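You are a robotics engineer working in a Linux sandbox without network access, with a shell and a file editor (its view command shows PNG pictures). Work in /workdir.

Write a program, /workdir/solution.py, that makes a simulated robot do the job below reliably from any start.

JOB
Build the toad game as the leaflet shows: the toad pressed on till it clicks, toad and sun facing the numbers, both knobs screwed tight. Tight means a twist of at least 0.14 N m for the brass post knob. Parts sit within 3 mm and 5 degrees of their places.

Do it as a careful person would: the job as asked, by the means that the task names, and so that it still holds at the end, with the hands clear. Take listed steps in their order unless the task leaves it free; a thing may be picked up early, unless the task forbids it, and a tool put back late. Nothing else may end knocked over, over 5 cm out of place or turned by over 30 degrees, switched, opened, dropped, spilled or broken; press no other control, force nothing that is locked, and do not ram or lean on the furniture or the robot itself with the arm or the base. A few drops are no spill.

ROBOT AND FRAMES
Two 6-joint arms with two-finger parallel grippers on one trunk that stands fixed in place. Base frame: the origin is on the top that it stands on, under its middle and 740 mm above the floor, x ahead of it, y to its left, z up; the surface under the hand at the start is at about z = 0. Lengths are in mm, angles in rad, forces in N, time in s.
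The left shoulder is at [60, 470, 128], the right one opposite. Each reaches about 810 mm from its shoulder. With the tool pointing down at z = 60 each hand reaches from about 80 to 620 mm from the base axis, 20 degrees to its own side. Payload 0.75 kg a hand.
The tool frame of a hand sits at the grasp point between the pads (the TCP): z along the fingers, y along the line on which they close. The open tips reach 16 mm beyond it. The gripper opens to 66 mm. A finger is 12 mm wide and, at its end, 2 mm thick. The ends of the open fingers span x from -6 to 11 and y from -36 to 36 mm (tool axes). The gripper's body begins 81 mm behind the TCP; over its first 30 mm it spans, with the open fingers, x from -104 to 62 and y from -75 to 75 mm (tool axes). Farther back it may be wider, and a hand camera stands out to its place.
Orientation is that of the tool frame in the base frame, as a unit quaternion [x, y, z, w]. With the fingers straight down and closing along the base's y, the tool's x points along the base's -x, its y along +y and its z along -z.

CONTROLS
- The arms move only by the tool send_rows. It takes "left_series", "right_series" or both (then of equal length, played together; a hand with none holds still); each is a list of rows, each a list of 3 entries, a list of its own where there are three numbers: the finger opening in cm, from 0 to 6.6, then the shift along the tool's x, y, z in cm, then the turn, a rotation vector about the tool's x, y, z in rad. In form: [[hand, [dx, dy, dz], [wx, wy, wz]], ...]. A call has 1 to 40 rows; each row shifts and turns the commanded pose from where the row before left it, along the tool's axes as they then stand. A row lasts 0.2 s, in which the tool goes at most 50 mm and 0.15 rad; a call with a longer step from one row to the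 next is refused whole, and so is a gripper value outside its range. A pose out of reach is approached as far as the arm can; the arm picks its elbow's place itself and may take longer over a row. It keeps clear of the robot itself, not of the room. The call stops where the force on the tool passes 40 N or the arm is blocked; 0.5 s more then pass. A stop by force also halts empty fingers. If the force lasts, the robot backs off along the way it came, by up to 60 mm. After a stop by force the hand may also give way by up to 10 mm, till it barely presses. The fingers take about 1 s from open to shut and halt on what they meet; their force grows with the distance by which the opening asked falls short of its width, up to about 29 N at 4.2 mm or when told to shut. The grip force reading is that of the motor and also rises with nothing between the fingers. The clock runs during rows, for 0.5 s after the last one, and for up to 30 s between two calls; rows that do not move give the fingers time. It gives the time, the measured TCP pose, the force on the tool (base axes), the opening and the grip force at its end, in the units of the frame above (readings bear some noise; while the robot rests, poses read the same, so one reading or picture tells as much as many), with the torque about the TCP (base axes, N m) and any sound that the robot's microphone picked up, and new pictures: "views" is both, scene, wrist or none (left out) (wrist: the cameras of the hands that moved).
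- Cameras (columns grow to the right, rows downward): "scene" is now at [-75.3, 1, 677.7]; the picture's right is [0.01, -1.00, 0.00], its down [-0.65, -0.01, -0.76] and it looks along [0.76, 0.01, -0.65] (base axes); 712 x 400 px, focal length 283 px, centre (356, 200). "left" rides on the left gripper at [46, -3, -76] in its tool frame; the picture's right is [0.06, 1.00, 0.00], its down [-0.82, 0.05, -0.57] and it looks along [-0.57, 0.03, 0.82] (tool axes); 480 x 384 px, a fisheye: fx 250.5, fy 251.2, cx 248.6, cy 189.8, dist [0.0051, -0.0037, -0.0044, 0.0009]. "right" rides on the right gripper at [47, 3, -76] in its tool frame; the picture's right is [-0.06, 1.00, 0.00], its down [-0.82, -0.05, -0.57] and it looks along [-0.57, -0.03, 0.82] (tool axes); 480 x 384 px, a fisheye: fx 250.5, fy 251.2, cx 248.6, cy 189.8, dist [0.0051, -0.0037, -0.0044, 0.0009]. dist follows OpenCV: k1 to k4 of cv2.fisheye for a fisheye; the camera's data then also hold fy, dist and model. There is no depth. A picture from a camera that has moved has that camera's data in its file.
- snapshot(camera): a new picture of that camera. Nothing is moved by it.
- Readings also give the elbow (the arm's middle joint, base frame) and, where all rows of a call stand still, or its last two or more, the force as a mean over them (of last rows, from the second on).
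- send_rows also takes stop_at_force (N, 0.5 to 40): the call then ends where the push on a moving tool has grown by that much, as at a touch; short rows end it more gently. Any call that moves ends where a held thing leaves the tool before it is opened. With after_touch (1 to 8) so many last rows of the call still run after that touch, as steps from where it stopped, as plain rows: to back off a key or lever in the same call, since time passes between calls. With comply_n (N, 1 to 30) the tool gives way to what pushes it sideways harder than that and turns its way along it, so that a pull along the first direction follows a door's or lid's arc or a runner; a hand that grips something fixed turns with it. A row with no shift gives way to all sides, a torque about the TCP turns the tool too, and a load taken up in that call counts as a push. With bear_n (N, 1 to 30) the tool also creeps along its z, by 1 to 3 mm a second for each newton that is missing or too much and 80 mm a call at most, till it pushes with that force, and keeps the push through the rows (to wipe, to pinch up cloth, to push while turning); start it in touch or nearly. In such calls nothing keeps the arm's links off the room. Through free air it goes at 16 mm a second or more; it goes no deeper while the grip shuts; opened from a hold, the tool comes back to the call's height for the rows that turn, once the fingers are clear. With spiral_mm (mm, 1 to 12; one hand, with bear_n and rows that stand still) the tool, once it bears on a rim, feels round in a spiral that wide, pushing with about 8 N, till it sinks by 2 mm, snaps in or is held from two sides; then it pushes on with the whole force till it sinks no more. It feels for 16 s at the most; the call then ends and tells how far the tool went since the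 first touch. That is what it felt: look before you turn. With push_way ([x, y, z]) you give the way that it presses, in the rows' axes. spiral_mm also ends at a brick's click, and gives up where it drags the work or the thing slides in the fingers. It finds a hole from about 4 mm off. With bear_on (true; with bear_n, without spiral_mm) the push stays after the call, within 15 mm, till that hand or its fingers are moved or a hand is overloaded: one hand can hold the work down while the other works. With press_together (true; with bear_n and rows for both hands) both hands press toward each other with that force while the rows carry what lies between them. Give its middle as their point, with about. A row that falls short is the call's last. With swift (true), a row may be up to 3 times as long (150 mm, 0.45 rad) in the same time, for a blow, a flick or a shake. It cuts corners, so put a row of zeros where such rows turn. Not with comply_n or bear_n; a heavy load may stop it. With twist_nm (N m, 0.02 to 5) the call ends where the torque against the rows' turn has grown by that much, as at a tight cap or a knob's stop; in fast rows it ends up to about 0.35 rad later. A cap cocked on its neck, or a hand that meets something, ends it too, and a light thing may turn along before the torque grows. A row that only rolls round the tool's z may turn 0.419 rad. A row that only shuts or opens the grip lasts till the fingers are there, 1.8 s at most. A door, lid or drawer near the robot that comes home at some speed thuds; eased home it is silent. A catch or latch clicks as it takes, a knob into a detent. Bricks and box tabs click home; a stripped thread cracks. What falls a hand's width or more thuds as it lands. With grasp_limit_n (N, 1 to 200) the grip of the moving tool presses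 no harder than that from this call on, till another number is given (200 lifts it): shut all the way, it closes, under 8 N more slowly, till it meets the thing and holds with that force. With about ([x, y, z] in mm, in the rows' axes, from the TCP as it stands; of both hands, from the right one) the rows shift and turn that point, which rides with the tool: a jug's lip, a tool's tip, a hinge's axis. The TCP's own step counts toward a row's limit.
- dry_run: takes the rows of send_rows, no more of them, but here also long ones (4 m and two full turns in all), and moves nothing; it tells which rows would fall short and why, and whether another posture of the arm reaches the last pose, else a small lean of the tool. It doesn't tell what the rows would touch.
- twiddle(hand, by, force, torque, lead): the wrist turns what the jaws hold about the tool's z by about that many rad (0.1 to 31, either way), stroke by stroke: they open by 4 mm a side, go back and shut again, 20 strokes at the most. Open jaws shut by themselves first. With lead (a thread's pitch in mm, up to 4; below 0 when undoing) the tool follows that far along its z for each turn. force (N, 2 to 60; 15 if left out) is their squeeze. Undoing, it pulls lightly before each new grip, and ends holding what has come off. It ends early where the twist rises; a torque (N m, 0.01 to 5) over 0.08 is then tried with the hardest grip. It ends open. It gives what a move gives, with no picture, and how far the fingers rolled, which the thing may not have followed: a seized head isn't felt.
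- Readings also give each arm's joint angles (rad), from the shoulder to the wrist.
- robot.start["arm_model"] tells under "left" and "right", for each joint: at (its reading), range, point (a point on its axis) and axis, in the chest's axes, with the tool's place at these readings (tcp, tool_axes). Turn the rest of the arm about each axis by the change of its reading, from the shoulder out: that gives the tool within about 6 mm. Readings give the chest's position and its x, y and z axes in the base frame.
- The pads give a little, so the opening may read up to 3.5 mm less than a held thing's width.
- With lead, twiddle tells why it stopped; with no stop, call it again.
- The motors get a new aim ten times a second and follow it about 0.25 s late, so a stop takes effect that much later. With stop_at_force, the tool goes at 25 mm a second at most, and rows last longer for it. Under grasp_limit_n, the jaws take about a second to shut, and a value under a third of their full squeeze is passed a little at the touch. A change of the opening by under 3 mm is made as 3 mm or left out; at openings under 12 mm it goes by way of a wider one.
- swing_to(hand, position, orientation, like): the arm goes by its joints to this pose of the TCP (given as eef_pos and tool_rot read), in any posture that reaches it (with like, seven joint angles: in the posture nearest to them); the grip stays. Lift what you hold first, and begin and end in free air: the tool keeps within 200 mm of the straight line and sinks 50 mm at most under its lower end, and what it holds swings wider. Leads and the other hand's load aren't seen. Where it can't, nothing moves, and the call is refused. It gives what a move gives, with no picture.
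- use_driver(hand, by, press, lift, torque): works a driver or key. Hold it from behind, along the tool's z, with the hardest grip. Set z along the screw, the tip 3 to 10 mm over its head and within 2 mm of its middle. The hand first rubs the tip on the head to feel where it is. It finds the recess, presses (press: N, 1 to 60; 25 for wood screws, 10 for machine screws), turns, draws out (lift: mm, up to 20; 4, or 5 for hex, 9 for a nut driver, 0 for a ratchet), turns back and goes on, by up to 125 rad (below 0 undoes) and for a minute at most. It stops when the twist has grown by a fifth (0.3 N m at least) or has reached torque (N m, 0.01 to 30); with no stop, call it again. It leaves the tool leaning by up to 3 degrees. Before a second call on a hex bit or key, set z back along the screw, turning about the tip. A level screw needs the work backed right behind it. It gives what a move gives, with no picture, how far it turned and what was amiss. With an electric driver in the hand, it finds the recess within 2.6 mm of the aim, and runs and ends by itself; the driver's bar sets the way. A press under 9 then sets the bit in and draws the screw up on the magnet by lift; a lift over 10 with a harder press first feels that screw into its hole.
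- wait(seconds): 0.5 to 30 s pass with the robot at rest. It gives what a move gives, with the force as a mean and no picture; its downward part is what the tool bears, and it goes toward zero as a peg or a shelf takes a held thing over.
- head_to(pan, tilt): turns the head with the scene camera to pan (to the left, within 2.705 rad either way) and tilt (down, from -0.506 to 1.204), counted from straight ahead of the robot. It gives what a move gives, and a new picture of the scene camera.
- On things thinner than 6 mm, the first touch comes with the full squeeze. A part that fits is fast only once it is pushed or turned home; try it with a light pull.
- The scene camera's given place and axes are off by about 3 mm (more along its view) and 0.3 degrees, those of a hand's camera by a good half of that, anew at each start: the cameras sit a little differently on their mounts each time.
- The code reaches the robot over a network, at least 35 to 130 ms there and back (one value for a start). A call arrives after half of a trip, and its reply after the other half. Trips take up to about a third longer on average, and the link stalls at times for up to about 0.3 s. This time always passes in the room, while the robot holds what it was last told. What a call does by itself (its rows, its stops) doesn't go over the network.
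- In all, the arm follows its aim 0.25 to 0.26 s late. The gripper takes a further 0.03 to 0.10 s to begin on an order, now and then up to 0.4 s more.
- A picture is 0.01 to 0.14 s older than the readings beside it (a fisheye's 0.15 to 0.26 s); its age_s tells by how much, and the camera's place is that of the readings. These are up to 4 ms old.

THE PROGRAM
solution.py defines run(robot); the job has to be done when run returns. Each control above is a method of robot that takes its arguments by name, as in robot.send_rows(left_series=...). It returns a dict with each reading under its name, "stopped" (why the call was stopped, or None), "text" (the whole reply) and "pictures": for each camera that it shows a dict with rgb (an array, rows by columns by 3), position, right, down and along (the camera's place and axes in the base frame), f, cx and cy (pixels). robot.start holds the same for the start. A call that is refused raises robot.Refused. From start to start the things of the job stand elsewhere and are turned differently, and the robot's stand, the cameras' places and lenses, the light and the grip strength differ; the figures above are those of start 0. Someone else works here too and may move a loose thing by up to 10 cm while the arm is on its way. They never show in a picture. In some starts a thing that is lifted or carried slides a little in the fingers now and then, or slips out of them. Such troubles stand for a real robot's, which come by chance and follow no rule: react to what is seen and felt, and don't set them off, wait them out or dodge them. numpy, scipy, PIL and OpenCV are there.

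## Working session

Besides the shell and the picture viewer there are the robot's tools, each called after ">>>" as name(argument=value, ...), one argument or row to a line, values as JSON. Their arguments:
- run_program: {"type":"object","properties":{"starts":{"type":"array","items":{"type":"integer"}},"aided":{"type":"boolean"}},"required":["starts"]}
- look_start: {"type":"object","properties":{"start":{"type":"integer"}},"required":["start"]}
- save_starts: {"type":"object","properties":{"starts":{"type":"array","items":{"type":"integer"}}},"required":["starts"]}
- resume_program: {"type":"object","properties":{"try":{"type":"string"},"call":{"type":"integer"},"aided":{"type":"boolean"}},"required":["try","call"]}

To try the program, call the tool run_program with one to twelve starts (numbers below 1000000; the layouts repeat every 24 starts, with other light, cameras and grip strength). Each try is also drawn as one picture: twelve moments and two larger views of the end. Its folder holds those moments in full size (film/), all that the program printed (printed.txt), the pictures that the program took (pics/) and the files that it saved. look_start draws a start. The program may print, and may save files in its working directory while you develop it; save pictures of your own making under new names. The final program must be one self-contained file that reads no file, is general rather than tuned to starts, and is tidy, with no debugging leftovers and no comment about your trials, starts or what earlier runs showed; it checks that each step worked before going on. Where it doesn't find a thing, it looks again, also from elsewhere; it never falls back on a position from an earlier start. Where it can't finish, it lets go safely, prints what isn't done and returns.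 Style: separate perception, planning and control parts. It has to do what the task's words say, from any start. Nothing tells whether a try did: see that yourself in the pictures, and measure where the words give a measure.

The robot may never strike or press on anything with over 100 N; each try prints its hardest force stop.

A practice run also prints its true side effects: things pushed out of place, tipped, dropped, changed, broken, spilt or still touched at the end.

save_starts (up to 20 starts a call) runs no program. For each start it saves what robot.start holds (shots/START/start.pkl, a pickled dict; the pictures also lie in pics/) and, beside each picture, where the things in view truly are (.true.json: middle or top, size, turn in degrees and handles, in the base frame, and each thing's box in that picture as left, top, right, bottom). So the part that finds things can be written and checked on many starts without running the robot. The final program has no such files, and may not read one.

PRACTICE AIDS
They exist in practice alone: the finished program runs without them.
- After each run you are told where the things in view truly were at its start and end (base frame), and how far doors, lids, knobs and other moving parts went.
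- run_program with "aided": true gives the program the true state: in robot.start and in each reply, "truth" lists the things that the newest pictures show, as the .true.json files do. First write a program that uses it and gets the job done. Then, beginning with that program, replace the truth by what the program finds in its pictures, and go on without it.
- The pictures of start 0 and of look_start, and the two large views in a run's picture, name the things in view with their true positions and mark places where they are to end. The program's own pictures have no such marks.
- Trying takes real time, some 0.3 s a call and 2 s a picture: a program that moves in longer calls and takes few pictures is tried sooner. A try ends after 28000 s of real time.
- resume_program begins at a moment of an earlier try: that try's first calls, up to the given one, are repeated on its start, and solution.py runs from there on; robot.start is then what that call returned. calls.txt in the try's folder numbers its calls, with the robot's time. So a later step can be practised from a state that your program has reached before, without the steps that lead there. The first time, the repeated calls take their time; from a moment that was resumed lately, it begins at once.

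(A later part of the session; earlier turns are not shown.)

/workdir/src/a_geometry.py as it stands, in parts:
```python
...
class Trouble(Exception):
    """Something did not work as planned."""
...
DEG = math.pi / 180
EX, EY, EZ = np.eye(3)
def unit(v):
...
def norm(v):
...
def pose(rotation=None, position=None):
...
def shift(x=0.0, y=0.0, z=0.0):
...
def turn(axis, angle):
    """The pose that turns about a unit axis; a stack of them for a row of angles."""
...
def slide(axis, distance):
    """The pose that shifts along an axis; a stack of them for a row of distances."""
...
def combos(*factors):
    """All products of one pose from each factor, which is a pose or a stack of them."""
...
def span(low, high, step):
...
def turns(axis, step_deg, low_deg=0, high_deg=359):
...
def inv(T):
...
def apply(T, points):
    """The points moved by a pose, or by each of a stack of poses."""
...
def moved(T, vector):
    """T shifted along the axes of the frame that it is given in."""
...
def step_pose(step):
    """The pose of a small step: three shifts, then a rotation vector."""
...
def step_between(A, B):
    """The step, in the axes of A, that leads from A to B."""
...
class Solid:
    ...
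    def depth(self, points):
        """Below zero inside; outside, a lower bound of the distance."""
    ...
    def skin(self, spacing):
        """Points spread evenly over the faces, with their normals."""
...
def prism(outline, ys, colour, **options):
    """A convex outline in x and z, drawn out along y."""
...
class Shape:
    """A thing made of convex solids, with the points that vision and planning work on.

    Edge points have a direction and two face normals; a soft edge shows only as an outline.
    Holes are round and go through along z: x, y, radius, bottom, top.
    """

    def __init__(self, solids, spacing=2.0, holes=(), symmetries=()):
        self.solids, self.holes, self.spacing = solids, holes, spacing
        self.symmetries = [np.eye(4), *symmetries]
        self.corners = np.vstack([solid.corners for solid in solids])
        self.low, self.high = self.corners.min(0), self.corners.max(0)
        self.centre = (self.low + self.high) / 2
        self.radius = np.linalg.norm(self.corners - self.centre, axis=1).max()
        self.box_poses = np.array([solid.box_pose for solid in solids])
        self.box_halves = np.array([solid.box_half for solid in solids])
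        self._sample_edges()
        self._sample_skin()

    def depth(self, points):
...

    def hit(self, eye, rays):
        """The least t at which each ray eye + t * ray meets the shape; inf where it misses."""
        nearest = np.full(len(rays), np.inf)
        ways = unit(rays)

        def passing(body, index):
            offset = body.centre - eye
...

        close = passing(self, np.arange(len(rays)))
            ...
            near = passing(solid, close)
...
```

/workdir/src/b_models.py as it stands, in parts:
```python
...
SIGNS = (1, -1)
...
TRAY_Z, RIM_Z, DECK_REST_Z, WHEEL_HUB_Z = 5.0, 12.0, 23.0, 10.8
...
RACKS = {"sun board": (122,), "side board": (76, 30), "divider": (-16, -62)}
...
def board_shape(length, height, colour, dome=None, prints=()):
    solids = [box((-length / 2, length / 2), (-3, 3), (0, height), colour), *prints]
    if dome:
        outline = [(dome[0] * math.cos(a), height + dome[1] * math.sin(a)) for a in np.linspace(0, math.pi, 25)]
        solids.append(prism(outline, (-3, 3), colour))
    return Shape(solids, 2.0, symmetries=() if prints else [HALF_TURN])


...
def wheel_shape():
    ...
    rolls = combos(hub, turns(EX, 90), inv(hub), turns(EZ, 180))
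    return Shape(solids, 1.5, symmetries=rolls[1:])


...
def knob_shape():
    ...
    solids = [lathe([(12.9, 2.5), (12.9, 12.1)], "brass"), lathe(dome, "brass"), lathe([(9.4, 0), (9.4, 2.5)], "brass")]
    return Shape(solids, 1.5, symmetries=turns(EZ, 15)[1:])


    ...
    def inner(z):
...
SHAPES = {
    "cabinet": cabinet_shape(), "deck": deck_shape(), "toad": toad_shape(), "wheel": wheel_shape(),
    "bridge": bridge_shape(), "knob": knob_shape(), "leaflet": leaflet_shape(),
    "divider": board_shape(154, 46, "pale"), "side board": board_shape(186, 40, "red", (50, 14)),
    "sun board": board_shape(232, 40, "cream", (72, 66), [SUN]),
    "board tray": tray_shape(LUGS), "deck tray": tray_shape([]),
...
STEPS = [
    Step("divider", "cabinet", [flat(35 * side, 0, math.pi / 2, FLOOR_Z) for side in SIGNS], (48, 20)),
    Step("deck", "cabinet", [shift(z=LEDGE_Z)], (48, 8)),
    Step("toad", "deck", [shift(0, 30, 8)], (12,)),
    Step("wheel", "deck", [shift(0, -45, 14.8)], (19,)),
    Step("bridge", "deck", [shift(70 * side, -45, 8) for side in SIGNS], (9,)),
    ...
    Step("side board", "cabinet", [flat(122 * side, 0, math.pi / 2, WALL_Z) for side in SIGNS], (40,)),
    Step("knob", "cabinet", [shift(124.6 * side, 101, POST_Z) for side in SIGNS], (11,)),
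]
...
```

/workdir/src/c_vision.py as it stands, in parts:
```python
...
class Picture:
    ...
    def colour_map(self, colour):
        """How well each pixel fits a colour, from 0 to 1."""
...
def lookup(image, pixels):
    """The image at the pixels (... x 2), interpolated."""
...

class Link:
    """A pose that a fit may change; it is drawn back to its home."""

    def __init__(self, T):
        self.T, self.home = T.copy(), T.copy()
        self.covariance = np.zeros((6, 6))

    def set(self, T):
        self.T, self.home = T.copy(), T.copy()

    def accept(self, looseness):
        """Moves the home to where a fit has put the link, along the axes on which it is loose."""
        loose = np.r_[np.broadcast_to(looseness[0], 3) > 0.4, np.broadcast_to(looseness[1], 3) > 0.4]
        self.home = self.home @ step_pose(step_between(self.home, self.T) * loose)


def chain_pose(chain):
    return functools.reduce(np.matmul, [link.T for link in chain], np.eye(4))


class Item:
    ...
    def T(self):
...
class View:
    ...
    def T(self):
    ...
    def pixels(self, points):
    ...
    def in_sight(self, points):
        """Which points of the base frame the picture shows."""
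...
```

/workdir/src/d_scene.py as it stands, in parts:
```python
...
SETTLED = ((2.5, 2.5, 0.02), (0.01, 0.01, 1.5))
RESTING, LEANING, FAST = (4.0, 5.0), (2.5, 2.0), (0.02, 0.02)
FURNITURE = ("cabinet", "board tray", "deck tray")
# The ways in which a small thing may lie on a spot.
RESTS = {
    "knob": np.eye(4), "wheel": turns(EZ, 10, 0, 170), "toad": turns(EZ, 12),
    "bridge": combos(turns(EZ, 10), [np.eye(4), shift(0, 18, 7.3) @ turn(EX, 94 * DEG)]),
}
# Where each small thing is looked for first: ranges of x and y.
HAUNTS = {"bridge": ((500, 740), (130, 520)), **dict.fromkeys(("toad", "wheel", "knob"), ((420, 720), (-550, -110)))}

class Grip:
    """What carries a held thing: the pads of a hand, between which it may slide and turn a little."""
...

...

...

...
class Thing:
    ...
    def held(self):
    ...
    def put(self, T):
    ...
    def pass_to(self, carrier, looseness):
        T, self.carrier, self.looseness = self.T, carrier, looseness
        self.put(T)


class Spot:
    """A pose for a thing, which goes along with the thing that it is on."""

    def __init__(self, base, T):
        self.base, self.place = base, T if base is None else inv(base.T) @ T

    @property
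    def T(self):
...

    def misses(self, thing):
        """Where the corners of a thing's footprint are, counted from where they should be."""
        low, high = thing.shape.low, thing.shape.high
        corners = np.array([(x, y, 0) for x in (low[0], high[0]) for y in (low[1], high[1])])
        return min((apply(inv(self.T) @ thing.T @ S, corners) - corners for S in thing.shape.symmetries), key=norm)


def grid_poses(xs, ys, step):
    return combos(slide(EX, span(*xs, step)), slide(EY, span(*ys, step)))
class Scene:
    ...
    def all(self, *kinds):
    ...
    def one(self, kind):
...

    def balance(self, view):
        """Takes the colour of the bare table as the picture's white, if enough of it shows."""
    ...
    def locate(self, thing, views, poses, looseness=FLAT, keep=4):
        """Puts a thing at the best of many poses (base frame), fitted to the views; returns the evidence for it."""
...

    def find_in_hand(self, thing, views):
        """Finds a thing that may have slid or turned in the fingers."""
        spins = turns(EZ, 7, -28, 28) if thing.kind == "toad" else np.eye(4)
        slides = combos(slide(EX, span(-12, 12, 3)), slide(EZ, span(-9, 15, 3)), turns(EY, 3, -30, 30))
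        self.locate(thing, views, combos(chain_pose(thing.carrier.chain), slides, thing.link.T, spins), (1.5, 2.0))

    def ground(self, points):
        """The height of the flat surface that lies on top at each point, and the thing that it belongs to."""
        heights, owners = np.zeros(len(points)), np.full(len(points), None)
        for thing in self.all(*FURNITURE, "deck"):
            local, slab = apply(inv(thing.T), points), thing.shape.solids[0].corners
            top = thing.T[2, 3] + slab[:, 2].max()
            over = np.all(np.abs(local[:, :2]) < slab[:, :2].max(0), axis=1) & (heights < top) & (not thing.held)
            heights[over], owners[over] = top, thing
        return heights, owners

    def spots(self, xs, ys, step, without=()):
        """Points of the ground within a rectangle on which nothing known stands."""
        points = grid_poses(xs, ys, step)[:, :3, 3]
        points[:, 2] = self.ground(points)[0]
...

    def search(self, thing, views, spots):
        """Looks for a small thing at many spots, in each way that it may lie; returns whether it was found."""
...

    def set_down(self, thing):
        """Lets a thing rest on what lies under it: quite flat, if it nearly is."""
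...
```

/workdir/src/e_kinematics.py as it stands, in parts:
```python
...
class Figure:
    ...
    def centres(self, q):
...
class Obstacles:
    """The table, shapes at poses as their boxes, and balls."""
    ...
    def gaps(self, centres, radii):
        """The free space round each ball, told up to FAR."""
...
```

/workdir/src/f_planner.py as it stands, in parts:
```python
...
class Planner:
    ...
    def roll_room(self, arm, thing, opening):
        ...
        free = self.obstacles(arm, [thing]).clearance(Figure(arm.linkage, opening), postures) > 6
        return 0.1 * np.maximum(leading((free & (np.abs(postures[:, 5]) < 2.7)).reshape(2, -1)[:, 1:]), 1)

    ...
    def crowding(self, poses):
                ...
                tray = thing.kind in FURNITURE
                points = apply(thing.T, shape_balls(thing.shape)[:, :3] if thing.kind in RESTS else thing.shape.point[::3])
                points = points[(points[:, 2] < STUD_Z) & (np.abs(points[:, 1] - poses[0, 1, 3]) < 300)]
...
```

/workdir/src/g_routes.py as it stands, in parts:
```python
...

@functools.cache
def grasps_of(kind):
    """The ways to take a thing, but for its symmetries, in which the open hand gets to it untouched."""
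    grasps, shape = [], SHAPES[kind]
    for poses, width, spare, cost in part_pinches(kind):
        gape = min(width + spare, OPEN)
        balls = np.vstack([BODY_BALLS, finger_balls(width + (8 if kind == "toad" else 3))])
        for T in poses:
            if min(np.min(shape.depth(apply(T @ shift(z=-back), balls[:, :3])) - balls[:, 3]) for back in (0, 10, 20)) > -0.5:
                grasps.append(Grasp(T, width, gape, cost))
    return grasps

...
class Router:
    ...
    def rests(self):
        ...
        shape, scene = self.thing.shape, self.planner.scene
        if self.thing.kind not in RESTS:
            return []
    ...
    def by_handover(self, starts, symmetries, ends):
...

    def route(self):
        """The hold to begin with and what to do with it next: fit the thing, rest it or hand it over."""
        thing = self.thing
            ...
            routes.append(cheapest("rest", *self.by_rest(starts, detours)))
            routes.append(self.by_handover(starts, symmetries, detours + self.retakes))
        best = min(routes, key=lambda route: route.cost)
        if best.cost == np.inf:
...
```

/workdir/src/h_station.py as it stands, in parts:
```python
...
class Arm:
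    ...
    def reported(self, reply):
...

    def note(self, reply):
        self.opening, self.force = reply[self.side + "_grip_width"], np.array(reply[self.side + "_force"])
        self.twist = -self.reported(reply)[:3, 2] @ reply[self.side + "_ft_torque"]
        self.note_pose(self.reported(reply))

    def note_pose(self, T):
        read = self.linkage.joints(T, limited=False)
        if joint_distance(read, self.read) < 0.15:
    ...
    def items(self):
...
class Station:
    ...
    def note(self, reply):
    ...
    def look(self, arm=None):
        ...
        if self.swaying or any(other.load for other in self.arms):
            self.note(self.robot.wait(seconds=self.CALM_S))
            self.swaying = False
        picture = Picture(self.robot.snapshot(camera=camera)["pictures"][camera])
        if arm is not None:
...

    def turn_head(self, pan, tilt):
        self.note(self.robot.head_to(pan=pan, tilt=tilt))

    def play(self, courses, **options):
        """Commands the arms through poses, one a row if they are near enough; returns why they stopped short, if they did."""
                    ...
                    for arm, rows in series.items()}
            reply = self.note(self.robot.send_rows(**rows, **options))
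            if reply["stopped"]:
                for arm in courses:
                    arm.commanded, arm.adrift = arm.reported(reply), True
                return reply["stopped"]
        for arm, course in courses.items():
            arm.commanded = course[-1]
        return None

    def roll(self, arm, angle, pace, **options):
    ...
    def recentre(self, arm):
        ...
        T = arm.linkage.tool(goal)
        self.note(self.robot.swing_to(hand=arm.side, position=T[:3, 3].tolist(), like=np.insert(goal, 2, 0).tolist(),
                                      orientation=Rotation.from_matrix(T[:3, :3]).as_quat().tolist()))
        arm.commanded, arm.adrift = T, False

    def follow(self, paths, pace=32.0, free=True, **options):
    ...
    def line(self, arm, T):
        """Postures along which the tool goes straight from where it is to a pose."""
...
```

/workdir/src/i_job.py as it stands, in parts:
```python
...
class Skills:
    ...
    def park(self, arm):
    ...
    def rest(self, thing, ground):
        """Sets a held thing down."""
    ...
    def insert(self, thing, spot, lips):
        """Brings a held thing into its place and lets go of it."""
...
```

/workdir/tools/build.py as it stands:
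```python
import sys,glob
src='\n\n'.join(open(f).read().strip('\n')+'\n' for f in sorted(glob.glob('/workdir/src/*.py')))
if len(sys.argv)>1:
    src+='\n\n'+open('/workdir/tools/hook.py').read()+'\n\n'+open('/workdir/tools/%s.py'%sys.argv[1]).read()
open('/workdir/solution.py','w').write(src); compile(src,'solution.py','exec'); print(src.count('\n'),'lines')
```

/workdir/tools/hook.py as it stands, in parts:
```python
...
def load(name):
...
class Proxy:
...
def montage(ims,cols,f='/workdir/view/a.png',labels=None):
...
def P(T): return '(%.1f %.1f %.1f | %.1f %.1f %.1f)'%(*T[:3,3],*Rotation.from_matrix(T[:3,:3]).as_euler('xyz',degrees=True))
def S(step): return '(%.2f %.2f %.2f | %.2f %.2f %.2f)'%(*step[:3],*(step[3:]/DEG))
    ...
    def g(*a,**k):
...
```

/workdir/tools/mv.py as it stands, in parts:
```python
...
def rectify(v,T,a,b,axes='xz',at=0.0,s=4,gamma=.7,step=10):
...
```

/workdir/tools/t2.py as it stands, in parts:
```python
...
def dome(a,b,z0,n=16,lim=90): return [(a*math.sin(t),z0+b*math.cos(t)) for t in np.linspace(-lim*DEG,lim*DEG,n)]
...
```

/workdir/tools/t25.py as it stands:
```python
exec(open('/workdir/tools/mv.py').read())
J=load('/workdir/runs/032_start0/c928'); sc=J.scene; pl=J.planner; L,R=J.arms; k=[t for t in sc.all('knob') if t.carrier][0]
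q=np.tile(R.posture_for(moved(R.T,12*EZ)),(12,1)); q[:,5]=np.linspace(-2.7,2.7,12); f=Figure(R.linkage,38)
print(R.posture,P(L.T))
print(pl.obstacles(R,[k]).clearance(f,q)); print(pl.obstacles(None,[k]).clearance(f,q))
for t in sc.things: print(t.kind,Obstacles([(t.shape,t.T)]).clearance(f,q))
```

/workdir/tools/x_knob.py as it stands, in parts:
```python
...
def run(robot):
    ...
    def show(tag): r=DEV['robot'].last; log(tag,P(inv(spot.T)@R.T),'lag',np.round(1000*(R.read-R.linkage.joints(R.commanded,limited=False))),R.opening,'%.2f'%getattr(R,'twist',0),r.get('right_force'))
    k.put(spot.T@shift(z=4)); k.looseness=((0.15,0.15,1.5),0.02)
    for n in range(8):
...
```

```bash
cd /workdir; python3 - <<'EOF'
p='src/b_models.py'; s=open(p).read()
old=s[s.index("    if dome:\n"):s.index("    return Shape(solids, 2.0, symmetries=() if prints")]
new='''    for angles in np.linspace(0, math.pi / 2, 13)[np.add.outer((0, 4, 8), range(5))] if dome else ():
        outline = [(side * dome[0] * math.cos(a), height + dome[1] * math.sin(a)) for a in angles for side in SIGNS]
        solids.append(prism(outline, (-3, 3), colour))
'''
s=s.replace(old,new); open(p,'w').write(s)
EOF
python3 tools/t25.py | head -4; python3 - <<'EOF'
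exec(open('/workdir/tools/mv.py').read())
for k in ('sun board','side board'):
    s=SHAPES[k]; p=s.point; inner=(np.abs(np.abs(p[:,1])-3)<0.1)&(s.depth(p*[1,0,1])<-0.5); print(k,len(p),inner.sum(),s.soft.sum(), len(s.skin))
EOF
```

```text
[ 0.92  0.34  1.44 -0.    1.36  1.84] (423.7 135.3 179.3 | 178.1 -5.6 1.1)
[-4.92 -3.15  2.42 11.34 14.63 11.77  4.15 -4.36 -3.63  3.24 12.83  9.97]
[-4.92 -3.15  2.42 11.34 14.63 11.77  4.15 -4.36 -3.63  3.24 12.83  9.97]
cabinet [16.65 17.42 16.73 17.14 17.97 17.04 16.49 17.11 16.97 16.79 17.7  17.5 ]
sun board 769 66 87 2391
side board 553 0 69 1245
```

```bash
cd /workdir; cat >> tools/t25.py <<'EOF'
s=sc.one('sun board'); print(P(s.link.T)); c=f.centres(q[0]); g=Obstacles([(s.shape,s.T)]).gaps(c,f.radii); i=np.argmin(g); print(apply(inv(s.T),c[i]),f.radii[i],g[i]); print(s.shape.box_halves,s.shape.box_poses[:,:3,3])
for t in sc.things: print(t.kind,P(t.link.T))
sh=s.shape; p=sh.point; inner=(np.abs(np.abs(p[:,1])-3)<0.1)&(sh.depth(p*[1,0,1])<-0.5); print(p[inner][:70:6])
EOF
python3 tools/t25.py | tail -45
```

```text
divider [40. 40. 40. 40. 40. 40. 40. 40. 40. 40. 40. 40.]
toad [40. 40. 40. 40. 40. 40. 40. 40. 40. 40. 40. 40.]
wheel [40. 40. 40. 40. 40. 40. 40. 40. 40. 40. 40. 40.]
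knob [1.45 5.26 1.18 1.28 5.54 2.88 0.8  3.54 3.19 0.7  3.33 3.74]
knob [40. 40. 40. 40. 40. 40. 40. 40. 40. 40. 40. 40.]
bridge [40. 40. 40. 40. 40. 40. 40. 40. 40. 40. 40. 40.]
bridge [40. 40. 40. 40. 40. 40. 40. 40. 40. 40. 40. 40.]
(-15.9 102.6 88.3 | 3.8 3.5 -0.6)
[-88.1   -0.08  35.63] 2.0 -4.92264093315282
[[116.     3.    20.  ]
 [ 18.5   18.5    0.02]
 [ 72.     3.    16.5 ]
 [ 62.35   3.    12.08]
 [ 36.     3.     4.42]] [[  0.     0.    20.  ]
 [  0.    -3.02  57.5 ]
 [  0.     0.    56.5 ]
 [  0.     0.    85.08]
 [  0.     0.   101.58]]
cabinet (432.2 14.6 -0.0 | -0.0 0.0 90.7)
deck (0.9 -1.9 56.3 | -1.2 0.6 -0.1)
deck tray (490.9 -277.8 -0.0 | 0.0 0.0 90.0)
leaflet (174.4 111.9 0.0 | 0.0 0.0 94.3)
board tray (476.7 306.4 -0.0 | 0.0 0.0 83.6)
sun board (-15.9 102.6 88.3 | 3.8 3.5 -0.6)
side board (-120.5 -4.4 61.7 | -1.4 -1.8 -91.0)
side board (122.5 -1.9 65.6 | 1.7 -0.2 89.4)
divider (36.2 6.1 13.1 | 2.8 0.6 91.8)
divider (-35.2 0.6 10.6 | -1.1 0.2 -90.2)
toad (0.1 31.5 9.8 | 2.5 -2.5 -0.8)
wheel (-0.7 -44.2 15.3 | 5.8 0.5 2.1)
knob (-124.5 100.9 110.2 | 0.0 0.0 -0.0)
knob (498.9 -454.4 0.0 | 0.0 0.0 0.0)
bridge (-70.7 -44.5 8.5 | -1.5 -1.1 1.0)
bridge (69.8 -45.1 7.9 | 0.5 1.9 -180.0)
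[[-17.87  -3.03  52.71]
 [-18.34  -3.    58.7 ]
 [-16.48  -3.    65.63]
 [ 12.12  -3.    71.32]
 [ -5.9   -3.    74.91]
 [ -3.59  -3.    75.53]
 [ 18.34  -3.    58.7 ]
 [ 18.03  -3.    53.91]
 [  9.25  -3.03  41.48]
 [-16.48  -3.    49.37]
 [ -9.25  -3.03  41.48]]
```

```bash
cd /workdir; python3 - <<'EOF'
p='src/c_vision.py'; s=open(p).read()
old=s[s.index("class Link:"):s.index("def chain_pose")]
new='''class Link:
    """A pose that a fit may change; it is drawn back to its home."""
    pinned = False

    def __init__(self, T):
        self.set(T)
        self.covariance = np.zeros((6, 6))

    def set(self, T):
        self.T, self.home, self.pinned = T.copy(), T.copy(), False

    def accept(self, looseness):
        """Moves the home, unless it is pinned, to where a fit has put the link, along the axes on which it is loose."""
        loose = np.r_[np.broadcast_to(looseness[0], 3) > 0.4, np.broadcast_to(looseness[1], 3) > 0.4]
        self.home = self.home @ step_pose(step_between(self.home, self.T) * loose * (not self.pinned))


'''
s=s.replace(old,new); open(p,'w').write(s)
p='src/d_scene.py'; s=open(p).read()
s=s.replace('''RESTING, LEANING, FAST = (4.0, 5.0), (2.5, 2.0), (0.02, 0.02)
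''','''SEATED = ((0.5, 0.5, 0.15), (0.15, 0.15, 0.25))
THREADED = ((0.15, 0.15, 1.5), 0.02)
RESTING, LEANING, FAST = (4.0, 5.0), (2.5, 2.0), (0.02, 0.02)
''')
s=s.replace('''        self.put(T)


class Spot''','''        self.put(T)

    def pin(self, spot):
        """Takes the thing as built in on a spot."""
        self.carrier, self.looseness = spot.base, SEATED
        self.put(spot.T)
        self.link.pinned = True


class Spot''')
open(p,'w').write(s)
p='tools/hook.py'; s=open(p).read()
s+='''def pin_all(sc):
    for st in STEPS[:7]:
        for t in sc.all(st.kind):
            if t.carrier is not None and getattr(t.carrier,'kind','')==st.base:
                b=sc.one(st.base); t.pin(Spot(b,b.T@min(st.places,key=lambda p:norm(p[:3,3]-t.link.T[:3,3]))))
'''
open(p,'w').write(s)
p='tools/x_knob.py'; s=open(p).read()
s=s.replace("    k.put(spot.T@shift(z=4));","    pin_all(sc); J.park(L); k.put(spot.T@shift(z=4));")
open(p,'w').write(s)
EOF
python3 tools/build.py x_knob
```

```text
2366 lines
```

>>> resume_program(
  try="031_start0",
  call=869,
  aided=true,
)

```text
start 0: the program ran to its end; ended at 1382 s after 75 calls; force stops 0; side effects: none; picture: runs/033_start0/film.png
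truly, at the start (base frame, mm): toad game cabinet middle [525.0, 2.0, 59.0], turned 90.0 degrees; cream sun board middle [357.0, 319.0, 58.0], turned 83.0 degrees; red side board middle [402.0, 314.0, 32.0], turned 83.0 degrees; red side board middle [448.0, 309.0, 32.0], turned 83.0 degrees; pale divider middle [494.0, 303.0, 28.0], turned 83.0 degrees; pale divider middle [539.0, 298.0, 28.0], turned 83.0 degrees; green deck middle [433.0, -282.0, 40.0], turned 89.0 degrees; yellow paddle wheel middle [578.0, -283.0, 16.0], turned 89.0 degrees; chrome bridge middle [585.0, 232.0, 23.0], turned 83.0 degrees; chrome bridge middle [627.0, 351.0, 22.0], turned -53.0 degrees; brass toad middle [582.0, -202.0, 34.0], turned 89.0 degrees; brass post knob middle [498.0, -455.0, 9.0], turned 142.0 degrees; brass post knob middle [621.0, -445.0, 9.0], turned -131.0 degrees; toad game leaflet middle [171.0, 116.0, 133.0], turned 94.0 degrees; grey parts tray middle [483.0, -283.0, 12.0], turned 89.0 degrees; grey parts tray middle [478.0, 305.0, 10.0], turned 83.0 degrees
truly, at the end (base frame, mm): toad game cabinet middle [427.0, 5.0, 59.0], turned 91.0 degrees; cream sun board middle [329.0, 3.0, 119.0], turned 91.0 degrees; red side board middle [429.0, -117.0, 93.0], turned 1.0 degrees; red side board middle [426.0, 127.0, 93.0], turned -179.0 degrees; pale divider middle [427.0, -30.0, 33.0], turned 1.0 degrees; green deck middle [428.0, 6.0, 75.0], turned 91.0 degrees; yellow paddle wheel middle [474.0, 6.0, 84.0], turned 91.0 degrees; chrome bridge middle [474.0, -64.0, 84.0], turned 91.0 degrees; chrome bridge middle [472.0, 76.0, 84.0], turned -89.0 degrees; brass toad middle [402.0, 6.0, 95.0], turned 91.0 degrees; brass post knob middle [498.0, -455.0, 9.0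], turned 142.0 degrees; brass post knob middle [328.0, -121.0, 115.0], turned -98.0 degrees; grey parts tray middle [491.0, -279.0, 12.0], turned 90.0 degrees; toad game leaflet middle [171.0, 116.0, 133.0], turned 94.0 degrees; grey parts tray middle [477.0, 305.0, 10.0], turned 83.0 degrees
```

```bash
cd /workdir; cat runs/033_start0/log.txt | cut -c1-220
```

```text
[870 1286 6] room 4.6000000000000005 0.7000000000000001
[873 1290 11] seen (0.3 -2.2 29.6 | -179.8 -1.2 -64.8) lag [ 2. 24. -0. -2.  4.  8.] 38.0 0.01 None
[873 1290 11] x -0.0..-0.0 y -0.1..-0.1 z 4.1..4.1
[873 1290 11] truth [([433.0, 13.0, 59.0], 91.0, 0, [0.0, 117.0]), ([334.0, -113.0, 119.0], 18.0, 0, [109.0, 128.0])]
[875 1292 13] settled (-0.9 -0.2 23.9 | -180.0 0.2 -64.8) lag [-4.  5.  2.  4. -2. -5.] 38.0 -0.01 [-0.7, -0.5, 1.5]
[876 1293 15] fingers 0 [25.6]
[877 1294 17] shut (-0.7 0.1 23.7 | 179.8 0.1 -64.8) lag [-0. 19.  8. -0.  1.  0.] 25.6 -0.02 [-2.6, -2.0, -3.5]
[878 1302 41] rolled (0.7 0.6 21.3 | -179.8 0.3 -8.1) lag [ 2. 19.  9.  2. -2. -2.] 25.2 -0.00 [-1.6, 0.4, -7.8]
[879 1303 43] open (0.3 0.4 21.5 | -179.8 0.5 -8.3) lag [ 2. 20.  7. -1.  2.  2.] 38.0 -0.02 [-1.9, -1.8, -2.8]
[879 1303 43] room 5.300000000000001 0.1
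[882 1307 47] seen (1.0 -0.5 24.4 | 179.6 -0.0 -65.4) lag [ 3. 23.  0. -4.  4. 14.] 38.0 -0.03 None
[882 1307 47] x -0.0..-0.0 y -0.1..-0.1 z 3.4..3.4
[882 1307 47] truth [([432.0, 13.0, 59.0], 91.0, 0, [0.0, 117.0]), ([334.0, -113.0, 118.0], 71.0, 0, [109.0, 127.0])]
[882 1307 47] settled (1.0 -0.5 24.4 | 179.6 -0.0 -65.4) lag [ 3. 23.  0. -4.  4. 14.] 38.0 -0.03 None
[883 1308 49] fingers 0 [26.0]
[884 1309 50] shut (-0.5 -0.2 24.8 | 179.7 0.0 -65.1) lag [ 0. 19.  8. -0.  1.  0.] 26.0 0.05 [0.8, 1.7, 0.3]
[885 1317 70] rolled (0.5 -0.1 22.0 | -179.7 0.4 -8.6) lag [-1. 20.  8.  6.  1. -3.] 26.0 0.02 [0.5, 0.6, -0.8]
[886 1318 72] open (-0.1 0.0 22.0 | -179.8 0.6 -8.9) lag [ 0. 20.  8.  2.  4.  4.] 38.0 0.05 [-2.1, -0.8, -2.0]
[886 1318 72] room 5.300000000000001 0.1
[889 1322 76] seen (0.2 -0.8 24.6 | 179.5 -0.0 -65.9) lag [ 1. 24.  1. -4.  5. 14.] 38.0 -0.01 None
[889 1322 76] x -0.0..-0.0 y -0.2..-0.2 z 2.6..2.6
[889 1322 76] truth [([433.0, 13.0, 59.0], 91.0, 0, [0.0, 117.0]), ([334.0, -113.0, 117.0], 128.0, 0, [108.0, 126.0])]
[891 1324 78] settled (0.0 0.2 23.5 | -179.8 0.1 -65.9) lag [ 3.  4. -1. -1.  6.  3.] 38.0 0.01 [-0.2, 0.3, 2.2]
[892 1325 80] fingers 0 [24.6]
[893 1325 82] shut (-0.8 -0.9 23.1 | -179.7 0.1 -66.3) lag [ 0. 19.  8. -0.  1.  2.] 24.6 0.02 [-0.9, -2.2, -4.0]
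[894 1333 105] rolled (1.4 0.2 20.2 | -179.5 -0.1 -9.5) lag [ 4. 20.  9.  2. -2. -2.] 24.2 0.00 [1.1, 2.4, -6.3]
[895 1334 107] open (0.4 0.3 20.6 | -179.4 0.2 -9.9) lag [ 3. 20.  8.  1.  3.  6.] 38.2 -0.01 [-1.0, -0.7, -1.7]
[895 1334 107] room 5.300000000000001 0.1
[898 1338 111] seen (0.5 -1.4 23.8 | -179.9 0.0 -66.8) lag [ 2. 24. -2. -3.  7. 13.] 38.2 -0.02 None
[898 1338 111] x -0.0..-0.0 y -0.1..-0.1 z 1.7..1.7
[898 1338 111] truth [([432.0, 13.0, 59.0], 91.0, 0, [0.0, 117.0]), ([334.0, -113.0, 116.0], -168.0, 0, [107.0, 125.0])]
[899 1339 112] settled (-0.0 -0.8 22.6 | -179.8 -0.1 -67.4) lag [-5. 29. -0.  4.  3.  4.] 38.2 -0.02 [4.9, 6.9, 1.7]
[900 1340 114] fingers 0 [24.8]
[901 1341 117] shut (-0.0 -0.7 22.7 | -179.9 -0.2 -67.6) lag [ 1. 19.  8. -3.  1.  6.] 24.8 0.05 [-1.6, -1.5, 0.2]
[901 1341 117] CHECKPOINT
[902 1349 141] REPLY send_rows stopped in row 35 (right hand): the torque grew by the amount asked; the commanded pose is now the measured one | ["right joints allow a turn about the tool's z of: [0.698, -5.236]", 'stopp
[902 1349 141] rolled (1.3 1.0 20.3 | -179.6 -0.2 14.0) lag [0. 0. 0. 0. 0. 0.] 24.4 -0.13 [-0.2, -0.3, 0.1]
[903 1350 145] wait (1.4 1.0 20.3 | -179.6 -0.2 14.0) lag [ 0.  0. -0. -0.  0.  0.] 24.4 -0.13 [-0.6, -1.2, 1.3]
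[904 1350 147] recentred (1.4 1.0 20.3 | -179.6 -0.2 14.0) lag [ 0. 19.  8.  0.  1.  0.] 24.4 -0.02 [-1.4, -1.2, 0.0]
[906 1352 151] truth [([432.0, 13.0, 59.0], 91.0, 0, [0.0, 117.0]), ([334.0, -113.0, 115.0], -94.0, 0, [106.0, 125.0])]
[906 1352 151] CHECKPOINT
[907 1352 153] step (1.4 1.0 20.3 | -179.6 -0.2 14.0) lag [  0.  19.   8.   0.   1. -30.] 24.4 0.21 [1.6, 2.8, 1.1]
[908 1353 155] step (1.4 0.9 20.3 | -179.6 -0.2 12.4) lag [ -0.  19.   8.  -0.   1. -32.] 24.4 0.31 [1.9, 1.9, 1.1]
[909 1354 157] step (1.4 0.9 20.3 | -179.6 -0.2 10.4) lag [ -0.  19.   8.  -0.   1. -27.] 24.4 0.28 [4.2, 3.9, 1.3]
[910 1355 160] step (1.4 0.9 20.3 | -179.6 -0.2 9.6) lag [ -1.  19.   8.   2.   1. -45.] 24.4 0.33 [3.7, 3.1, 1.7]
[911 1356 162] step (1.8 0.9 20.3 | -179.6 -0.2 7.9) lag [ -0.  20.   7.   1.   1. -44.] 24.4 0.35 [3.1, 2.3, 1.0]
[913 1357 166] truth [([432.0, 13.0, 59.0], 91.0, 0, [0.0, 117.0]), ([334.0, -113.0, 115.0], -99.0, 0, [106.0, 125.0])]
[914 1357 169] step (2.1 1.0 20.4 | -179.8 -0.1 6.2) lag [  2.  19.   7.  -3.  -1. -41.] 24.4 0.35 [4.2, 3.6, -0.7]
[915 1358 171] step (2.3 1.0 20.4 | -179.8 -0.3 5.0) lag [  2.  18.   9.  -1.  -4. -51.] 24.4 0.39 [3.7, 2.5, 1.0]
[916 1359 173] step (2.4 1.0 20.5 | -179.8 -0.3 3.1) lag [  2.  18.   8.  -2.  -3. -46.] 24.6 0.36 [0.3, 0.5, -0.8]
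[917 1360 176] step (2.7 1.1 20.6 | -179.9 -0.2 1.3) lag [  3.  19.   7.  -2.  -3. -45.] 24.6 0.35 [1.3, 1.3, -1.2]
[918 1360 179] step (3.1 1.4 20.7 | -179.8 -0.3 -0.5) lag [  3.  19.   7.  -0.  -3. -44.] 24.8 0.36 [0.2, 1.0, -1.4]
[920 1362 182] truth [([432.0, 13.0, 59.0], 91.0, 0, [0.0, 117.0]), ([333.0, -113.0, 115.0], -99.0, 0, [106.0, 125.0])]
[921 1362 185] step (3.5 1.4 20.5 | -179.6 -0.3 -2.5) lag [  3.  21.   4.   2.  -1. -40.] 24.6 0.29 [3.0, 4.2, 0.0]
[922 1363 188] step (4.0 1.2 20.5 | -179.8 -0.5 -5.1) lag [  3.  20.   6.   1.  -6. -23.] 24.4 0.19 [3.2, 5.9, -0.4]
[923 1364 191] step (4.2 0.8 20.5 | -179.9 -0.5 -7.7) lag [ 3. 20.  6.  0. -8. -8.] 23.6 0.01 [4.0, 4.2, -0.2]
[924 1365 194] step (4.5 0.6 20.5 | -179.9 -0.7 -9.2) lag [  3.  20.   6.   1. -11. -12.] 23.4 0.06 [3.5, 4.8, -1.2]
[925 1366 196] step (4.6 0.5 20.5 | -179.8 -0.7 -10.8) lag [  2.  20.   6.   3. -11. -15.] 23.2 0.06 [2.7, 2.5, -0.8]
[927 1367 200] truth [([432.0, 12.0, 59.0], 91.0, 0, [0.0, 117.0]), ([332.0, -113.0, 115.0], -99.0, 0, [106.0, 125.0])]
[928 1368 204] step (4.7 0.3 20.7 | -179.9 -0.7 -14.2) lag [  3.  20.   4.   0. -10. -15.] 22.4 0.05 [2.1, 3.8, -0.8]
[929 1369 208] step (5.2 -0.0 20.9 | -180.0 -0.7 -17.3) lag [  4.  21.   3.  -1. -11. -20.] 22.0 0.14 [5.0, 7.1, -0.5]
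[930 1370 211] step (5.5 -0.3 21.0 | -179.8 -1.0 -20.4) lag [  3.  20.   4.   1. -14. -27.] 21.6 0.24 [5.5, 7.2, 0.3]
[931 1371 214] step (5.7 -0.4 21.1 | -179.8 -1.0 -23.2) lag [  3.  20.   3.   1. -14. -38.] 21.4 0.32 [3.8, 4.8, 0.1]
[932 1372 217] step (5.9 -0.3 21.3 | -179.7 -1.0 -26.7) lag [  3.  20.   3.   2. -15. -36.] 20.6 0.30 [5.8, 7.9, -0.8]
[934 1373 221] truth [([430.0, 10.0, 59.0], 90.0, 0, [0.0, 117.0]), ([331.0, -115.0, 115.0], -99.0, 0, [106.0, 125.0])]
[935 1374 224] step (5.9 -0.2 21.3 | -179.7 -1.0 -26.9) lag [  3.  20.   4.   2. -15. -93.] 20.8 0.54 [3.2, 4.4, -0.7]
[936 1375 227] step (5.8 -0.2 21.3 | -179.3 -1.0 -27.3) lag [  -0.   20.    3.    9.  -13. 6133.] 20.8 0.49 [4.6, 9.7, 0.4]
[937 1377 232] REPLY send_rows stopped in row 2 (right hand): the held thing left the tool; the commanded pose is now the measured one | ["right joints allow a turn about the tool's z of: [0.0, -6.109]", 'stopped in row 
[937 1377 232] step (6.5 0.1 22.5 | -178.1 -1.2 -31.2) lag [0. 0. 0. 0. 0. 0.] 0.0 0.02 [-1.3, -1.3, 0.4]
[938 1378 234] step (6.1 -0.7 22.4 | -178.0 -1.2 -31.3) lag [ -3.   0.   0.   2.  -1. -62.] 0.0 0.07 [0.4, 1.0, 0.4]
[939 1379 237] step (5.0 -2.2 22.4 | -177.0 -1.4 -32.2) lag [ -14.   -1.    1.   20.   -2. 6161.] 0.0 0.00 [1.9, 2.7, 1.5]
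[941 1380 241] truth [([427.0, 5.0, 59.0], 91.0, 0, [0.0, 117.0]), ([328.0, -121.0, 115.0], -98.0, 0, [106.0, 125.0])]
[944 1382 244] x -0.1..-0.1 y -0.2..-0.2 z 1.1..1.1
[944 1382 244] truth [([427.0, 5.0, 59.0], 91.0, 0, [0.0, 117.0]), ([328.0, -121.0, 115.0], -98.0, 0, [106.0, 125.0])]
```

```bash
cd /workdir; cp -r src /tmp/src_bak1; python3 - <<'EOF'
def sub(p,a,b,n=1):
    s=open(p).read(); assert s.count(a)>=1,(p,a); open(p,'w').write(s.replace(a,b) if n==0 else s.replace(a,b,n))
def between(p,a,b,new):
    s=open(p).read(); i=s.index(a); j=s.index(b,i) if b else len(s); open(p,'w').write(s[:i]+new+s[j:])
# geometry
p='src/a_geometry.py'
sub(p,'''    Holes are round and go through along z: x, y, radius, bottom, top.
    """

    def __init__(self, solids, spacing=2.0, holes=(), symmetries=()):''','''    Holes are round and go through along z: x, y, radius, bottom, top.
    Marks are the points that have to come to their places; the corners of the footprint if none are given.
    """

    def __init__(self, solids, spacing=2.0, holes=(), symmetries=(), marks=None):''')
sub(p,'''        self.box_poses = np.array([solid.box_pose for solid in solids])
''','''        self.marks = np.array(marks or list(itertools.product(*zip(self.low[:2], self.high[:2]), [0])), float)
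        self.box_poses = np.array([solid.box_pose for solid in solids])
''')
sub(p,'''    def hit(self, eye, rays):
        """The least t''','''    def stances(self):
        """The turns that bring it from upright into each way in which it can lie at rest."""
        planes = ConvexHull(self.corners).equations
        heights, downs = -(planes[:, :3] @ self.skin.mean(0) + planes[:, 3]), [-EZ]
        for height, down in sorted(zip(heights, planes[:, :3]), key=lambda pair: pair[0]):
            steady = np.all(height * (planes[:, :3] @ down) < heights + 1e-3)
            if steady and max(S[:3, :3] @ down @ other for S in self.symmetries for other in downs) < math.cos(18 * DEG):
                downs.append(down)
        return np.array([turn(unit(np.cross(down + 1e-6, -EZ)), math.acos(np.clip(-down[2], -1, 1))) for down in downs])

    def laid(self, turns):
        """Poses with these turns in which it touches z = 0, with its middle over the origin."""
        offsets = np.c_[apply(turns, [self.centre])[:, 0, :2], apply(turns, self.corners)[..., 2].min(1)]
        return np.array([moved(T, -offset) for T, offset in zip(turns, offsets)])

    def hit(self, eye, rays):
        """The least t''')
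p='src/b_models.py'
sub(p,"return Shape(solids, 1.5, symmetries=rolls[1:])","return Shape(solids, 1.5, symmetries=rolls[1:], marks=[(24 * side, 0, WHEEL_HUB_Z) for side in SIGNS])")
sub(p,"return Shape(solids, 1.5, symmetries=turns(EZ, 15)[1:])","return Shape(solids, 1.5, symmetries=turns(EZ, 15)[1:], marks=[(0, 0, 0), (0, 0, 9)])")
sub(p,'''for side in SIGNS], (11,)),''','''for side in SIGNS], (12,)),''')
p='src/d_scene.py'
between(p,"# The ways in which a small thing may lie on a spot.","# Where each small",'''SMALL = ("toad", "wheel", "bridge", "knob")
''')
sub(p,'''class Grip:''','''@functools.cache
def lies_of(kind, fallen):
    """The poses in which a thing may lie on a spot: upright, or in any way."""
    shape = SHAPES[kind]
    stances = turns(EX, 15, -90, 90) if kind in RACKS else np.eye(4) if kind == "deck" else shape.stances()
    stances = stances if fallen or kind == "bridge" else np.eye(4)
    yaws = np.eye(4) if kind == "knob" and not fallen else turns(EZ, 10 if kind in SMALL else 5)
    return shape.laid(combos(yaws, stances))


class Grip:''')
between(p,"    def misses(self, thing):","def grid_poses",'''    def misses(self, thing):
        """Where a thing's marks are, counted from where they should be."""
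        marks = thing.shape.marks
        return min((apply(inv(self.T) @ thing.T @ S, marks) - marks for S in thing.shape.symmetries), key=norm)


''')
sub(p,'''    def balance(self, view):''','''    def forget(self, thing):
        """Takes a thing as lost; its pose stays that at which it was last."""
        thing.pass_to(None, RESTING)
        self.things = [other for other in self.things if other is not thing]

    def balance(self, view):''')
between(p,"    def find_in_hand(self","    def ground(self",'''    def find_in_hand(self, thing, views):
        """Finds a thing that may have slid or turned in the fingers: a little, or else by much."""
        for mm, deg in ((12, 30), (30, 90)):
            spins = turns(EZ, 7 * deg / 30, -deg, deg) if thing.kind == "toad" else np.eye(4)
            slides = combos(slide(EX, span(-mm, mm, 3)), slide(EZ, span(-mm, mm, 3)), turns(EY, 3, -deg, deg))
            edges, _ = self.locate(thing, views, combos(chain_pose(thing.carrier.chain), slides, thing.link.T, spins), (1.5, 2.0))
            if edges > 0.55:
                return

    def find_near(self, thing, view):
        """Finds a large thing again that may have been moved: a little, or else by much; returns whether it was found."""
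        start = thing.T
        for mm, deg, step in ((30, 15, 6), (130, 70, 8)):
            if self.locate(thing, [view], combos(start, grid_poses((-mm, mm), (-mm, mm), step), turns(EZ, step / 2, -deg, deg)))[0] > 0.55:
                return True
        thing.put(start)
        return False

''')
between(p,"    def search(self","    def set_down",'''    def search(self, thing, views, spots, fallen):
        """Looks for a thing at many spots, in each way that it may lie; returns whether it was found."""
        colour = collections.Counter(thing.shape.skin_colour).most_common(1)[0][0]
        middles, hints = spots + min(thing.shape.centre[2], 12) * EZ, np.zeros(len(spots))
        for view in views:
            near = cv2.dilate(view.picture.colour_map(colour), np.ones((25, 25) if thing.kind == "bridge" else (7, 7), np.uint8))
            hints = np.maximum(hints, lookup(near, view.pixels(middles)) * view.in_sight(middles))
        lies = lies_of(thing.kind, fallen)
        spots = spots[np.argsort(-hints)[:min(np.sum(hints > 0.4), 600000 // len(lies))]]
        if not len(spots):
            return False
        edges, colours = self.locate(thing, views, combos(np.array([pose(position=spot) for spot in spots]), lies), RESTING, keep=10)
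        self.set_down(thing)
        return edges > 0.62 and colours > 0.45

''')
p='src/f_planner.py'
sub(p,"if thing.kind in RESTS else","if thing.kind in SMALL else")
sub(p,"(np.abs(postures[:, 5]) < 2.7)","(np.abs(postures[:, 5]) < 2.65)")
p='src/g_routes.py'
sub(p,"if self.thing.kind not in RESTS:","if self.thing.kind not in SMALL:")
sub(p,'''    def route(self):
        """The hold to begin with and what to do with it next: fit the thing, rest it or hand it over."""''','''    def route(self, last_way=None):
        """The hold to begin with and what to do with it next: fit the thing, rest it or hand it over."""''')
sub(p,'''            routes.append(self.by_handover(starts, symmetries, detours + self.retakes))
''','''            routes.append(self.by_handover(starts, symmetries, (ends if last_way == "hand over" else detours) + self.retakes))
''')
p='src/h_station.py'
sub(p,'''    def note(self, reply):
        self.swaying = True
        self.sounds += "".join(line for line in reply["text"].splitlines() if line.startswith("heard"))
        for arm in self.arms:
            arm.note(reply)
        return reply
''','''    def order(self, control, **arguments):
        """Calls a control of the robot and notes its readings."""
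        try:
            reply = getattr(self.robot, control)(**arguments)
        except self.robot.Refused as refusal:
            raise Trouble(f"the robot refused {control}: {refusal}") from None
        self.swaying = True
        self.sounds += "".join(line for line in reply["text"].splitlines() if line.startswith("heard"))
        for arm in self.arms:
            arm.note(reply)
        return reply

    def check_loads(self):
        """Notices when the fingers have lost what they held."""
        for arm in self.arms:
            thing = arm.load
            if thing is not None and thing.held and thing.carrier.arm is arm and arm.opening < 0.4 * thing.carrier.width:
                self.scene.forget(thing)
                arm.load = None
                raise Trouble(f"the {thing.kind} slipped out of the {arm.side} hand")
''')
sub(p,'''            self.note(self.robot.wait(seconds=self.CALM_S))
            self.swaying = False
''','''            self.order("wait", seconds=self.CALM_S)
            self.swaying = False
            self.check_loads()
''')
between(p,"    def turn_head(self","    def play(self","")
sub(p,'''            reply = self.note(self.robot.send_rows(**rows, **options))
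            if reply["stopped"]:
                for arm in courses:
                    arm.commanded, arm.adrift = arm.reported(reply), True
                return reply["stopped"]
        for arm, course in courses.items():
            arm.commanded = course[-1]
        return None
''','''            reply = self.order("send_rows", **rows, **options)
            if reply["stopped"]:
                break
        for arm, course in courses.items():
            arm.commanded, arm.adrift = (arm.reported(reply), True) if reply["stopped"] else (course[-1], arm.adrift)
        self.check_loads()
        return reply["stopped"]
''')
sub(p,'''        self.note(self.robot.swing_to(hand=arm.side, position=T[:3, 3].tolist(), like=np.insert(goal, 2, 0).tolist(),
                                      orientation=Rotation.from_matrix(T[:3, :3]).as_quat().tolist()))
        arm.commanded, arm.adrift = T, False
''','''        arm.adrift = False
        self.order("swing_to", hand=arm.side, position=T[:3, 3].tolist(), like=np.insert(goal, 2, 0).tolist(),
                   orientation=Rotation.from_matrix(T[:3, :3]).as_quat().tolist())
        arm.commanded = T
''')
EOF
git -C /workdir status >/dev/null 2>&1 || (cd /workdir && git init -q . && printf 'runs\nshots\nview\nstart0\n*.pyc\nlooks\n' > .gitignore && git add src tools .gitignore >/dev/null && git -c user.name=x -c user.email=x@x commit -qm wip && echo git ok); cat tools/x_drag.py; cat tools/t16.py tools/t17.py
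```

```text
wrap_method(Scene,'locate',lambda r,s,th,*a,**k:log('locate',th.kind,np.round(r,2),P(th.T)))
wrap_method(Planner,'post_grips',lambda r,s,tr:log('grips',len(tr),r[0],r[1] and [P(g) for g in r[1]],'crowd',s.crowding(tr).max()))
wrap_method(Station,'set_fingers',lambda r,s,arms,o:log('fingers',o,[(a.opening,a.force) for a in arms]))
wrap_method(Station,'follow',lambda r,s,paths,*a,**k:[log('follow',arm.side,r,S(step_between(arm.linkage.tool(p[-1]),arm.linkage.tool(arm.posture))),arm.force) for arm,p in paths.items() if len(paths)>1])
def run(robot):
    robot=Proxy(robot); J=Skills(robot); J.survey(); dump('c%d'%DEV['calls'],J)
    for t in J.scene.things: log(t.kind,P(t.T),t.carrier and t.carrier.kind)
    y=np.mean([t.T[1,3] for t in J.scene.all('board tray','deck tray')]); G_=flat(430,y,90*DEG)
    while J.planner.crowding(G_[None])[0]>12 and G_[0,3]<470: G_[0,3]+=5
    log('goal',P(G_)); J.place_cabinet(G_); log('done',P(J.scene.one('cabinet').T)); dump('c%d'%DEV['calls'],J)
exec(open('/workdir/tools/mv.py').read())
def world(s):
    J=Skills(Fake(s))
    for k,T,tilt in layout(s):
        J.scene.things.append(Thing(k,T))
    for t in J.scene.things:
        if t.kind not in FURNITURE+('leaflet',):
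            o=[u for u in J.scene.all('board tray','deck tray') if np.all(np.abs(apply(inv(u.T),t.middle)[:2])<(127,147))]
            if o: t.pass_to(o[0],SETTLED)
    return J
if __name__=='__main__':
  for s in range(24):
    t0=time.time(); J=world(s); cab=J.scene.one('cabinet'); y=np.mean([t.T[1,3] for t in J.scene.all('board tray','deck tray')]); G_=flat(430,y,90*DEG); out=[]
    while J.planner.crowding(G_[None])[0]>12 and G_[0,3]<470: G_[0,3]+=5
    for i in range(5):
        d,a=gap_between(cab.T,G_)
        if d<9 and a<4*DEG: break
        track,count,grips=min([(tr,*J.planner.post_grips(tr)) for tr in J.planner.cabinet_tracks(G_)],key=lambda o:len(o[0])-o[1]+1000*(o[1]<2))
        out.append('%d/%d c%.0f'%(count,len(track),J.planner.crowding(track).max()))
        if count<2: break
        cab.put(track[count-1])
    print(s,P(G_),out,round(time.time()-t0,1))
exec(open('/workdir/tools/t16.py').read().split("if __name__")[0])
DEPTH={'divider':48,'deck':48,'toad':12,'wheel':10,'bridge':9,'sun board':40,'side board':40,'knob':12.5}
def G2(g): 
    return 'pad%s lean%.0f w%.0f'%(np.round(apply(g.pose,PAD)).astype(int),math.degrees(math.acos(np.clip(-g.pose[2,2],-1,1))),g.width)
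def dry(J,verbose=True):
    cab=J.scene.one('cabinet'); done=[]; out=[]
    for kind,places in STEPS:
        for pl in places:
            goal=cab.T@pl; c=[t for t in J.scene.all(kind) if t not in done]
            if not c: out.append(kind+':missing'); continue
            th=c[0]; done.append(th); legs=[]
            for k in range(6):
                t0=time.time()
                try: r=Router(J.planner,th,goal,DEPTH[kind]).route()
                except Trouble as e: legs.append('FAIL'); break
                legs.append('%s %s %.1f'%(r.hold.arm.side[0],r.way,r.cost))
                if verbose: print('  ',kind,legs[-1],G2(r.hold.grasp),P(r.target),r.taker and G2(r.taker.grasp),'%.1fs'%(time.time()-t0))
                if r.way=='fit': break
                if r.way=='rest': th.carrier=None; th.put(r.target)
                else:
                    th.carrier=Grip(r.taker.arm); th.carrier.width=r.taker.grasp.width; th.link.set(inv(th.carrier.link.T)@inv(r.taker.grasp.pose))
            th.carrier=cab; th.put(goal); out.append(kind[:4]+':'+'/'.join(legs))
    return out
if __name__=='__main__':
  for k in DEPTH: print(k,len(grasps_of(k)),end='; ')
  for s in map(int,sys.argv[1:]):
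    J=world(s); cab=J.scene.one('cabinet'); y=np.mean([t.T[1,3] for t in J.scene.all('board tray','deck tray')]); cab.put(flat(430,y,90*DEG))
    print(s,round(y),dry(J,len(sys.argv)<4))bash: git: command not found
```

```bash
cd /workdir; cat > tools/ed.py <<'EOF'
def sub(p,a,b,n=1):
    p='/workdir/src/'+p if '/' not in p else p
    s=open(p).read(); assert s.count(a)>=1,(p,a); open(p,'w').write(s.replace(a,b) if n==0 else s.replace(a,b,n))
def between(p,a,b,new):
    p='/workdir/src/'+p if '/' not in p else p
    s=open(p).read(); i=s.index(a); j=s.index(b,i) if b else len(s); open(p,'w').write(s[:i]+new+s[j:])
EOF
cat > tools/t25.py <<'EOF'
exec(open('/workdir/tools/mv.py').read())
ims=[]
for n in ('027_start0/v762','027_start0/v782','027_start0/v795'):
    v=load('/workdir/runs/'+n); t=[i for i in v.items if getattr(i,'kind','')=='deck tray'][0]; print(P(t.T))
    ims.append(rectify(v,t.T,(-130,130),(-150,150),'xy',23,2))
montage(ims,3)
EOF
python3 tools/t25.py
```

```text
(489.5 -278.5 -0.0 | 0.0 -0.0 90.0)
(491.9 -278.6 0.0 | 0.0 -0.0 90.2)
(492.2 -279.6 -0.0 | -0.0 0.0 90.1)
```

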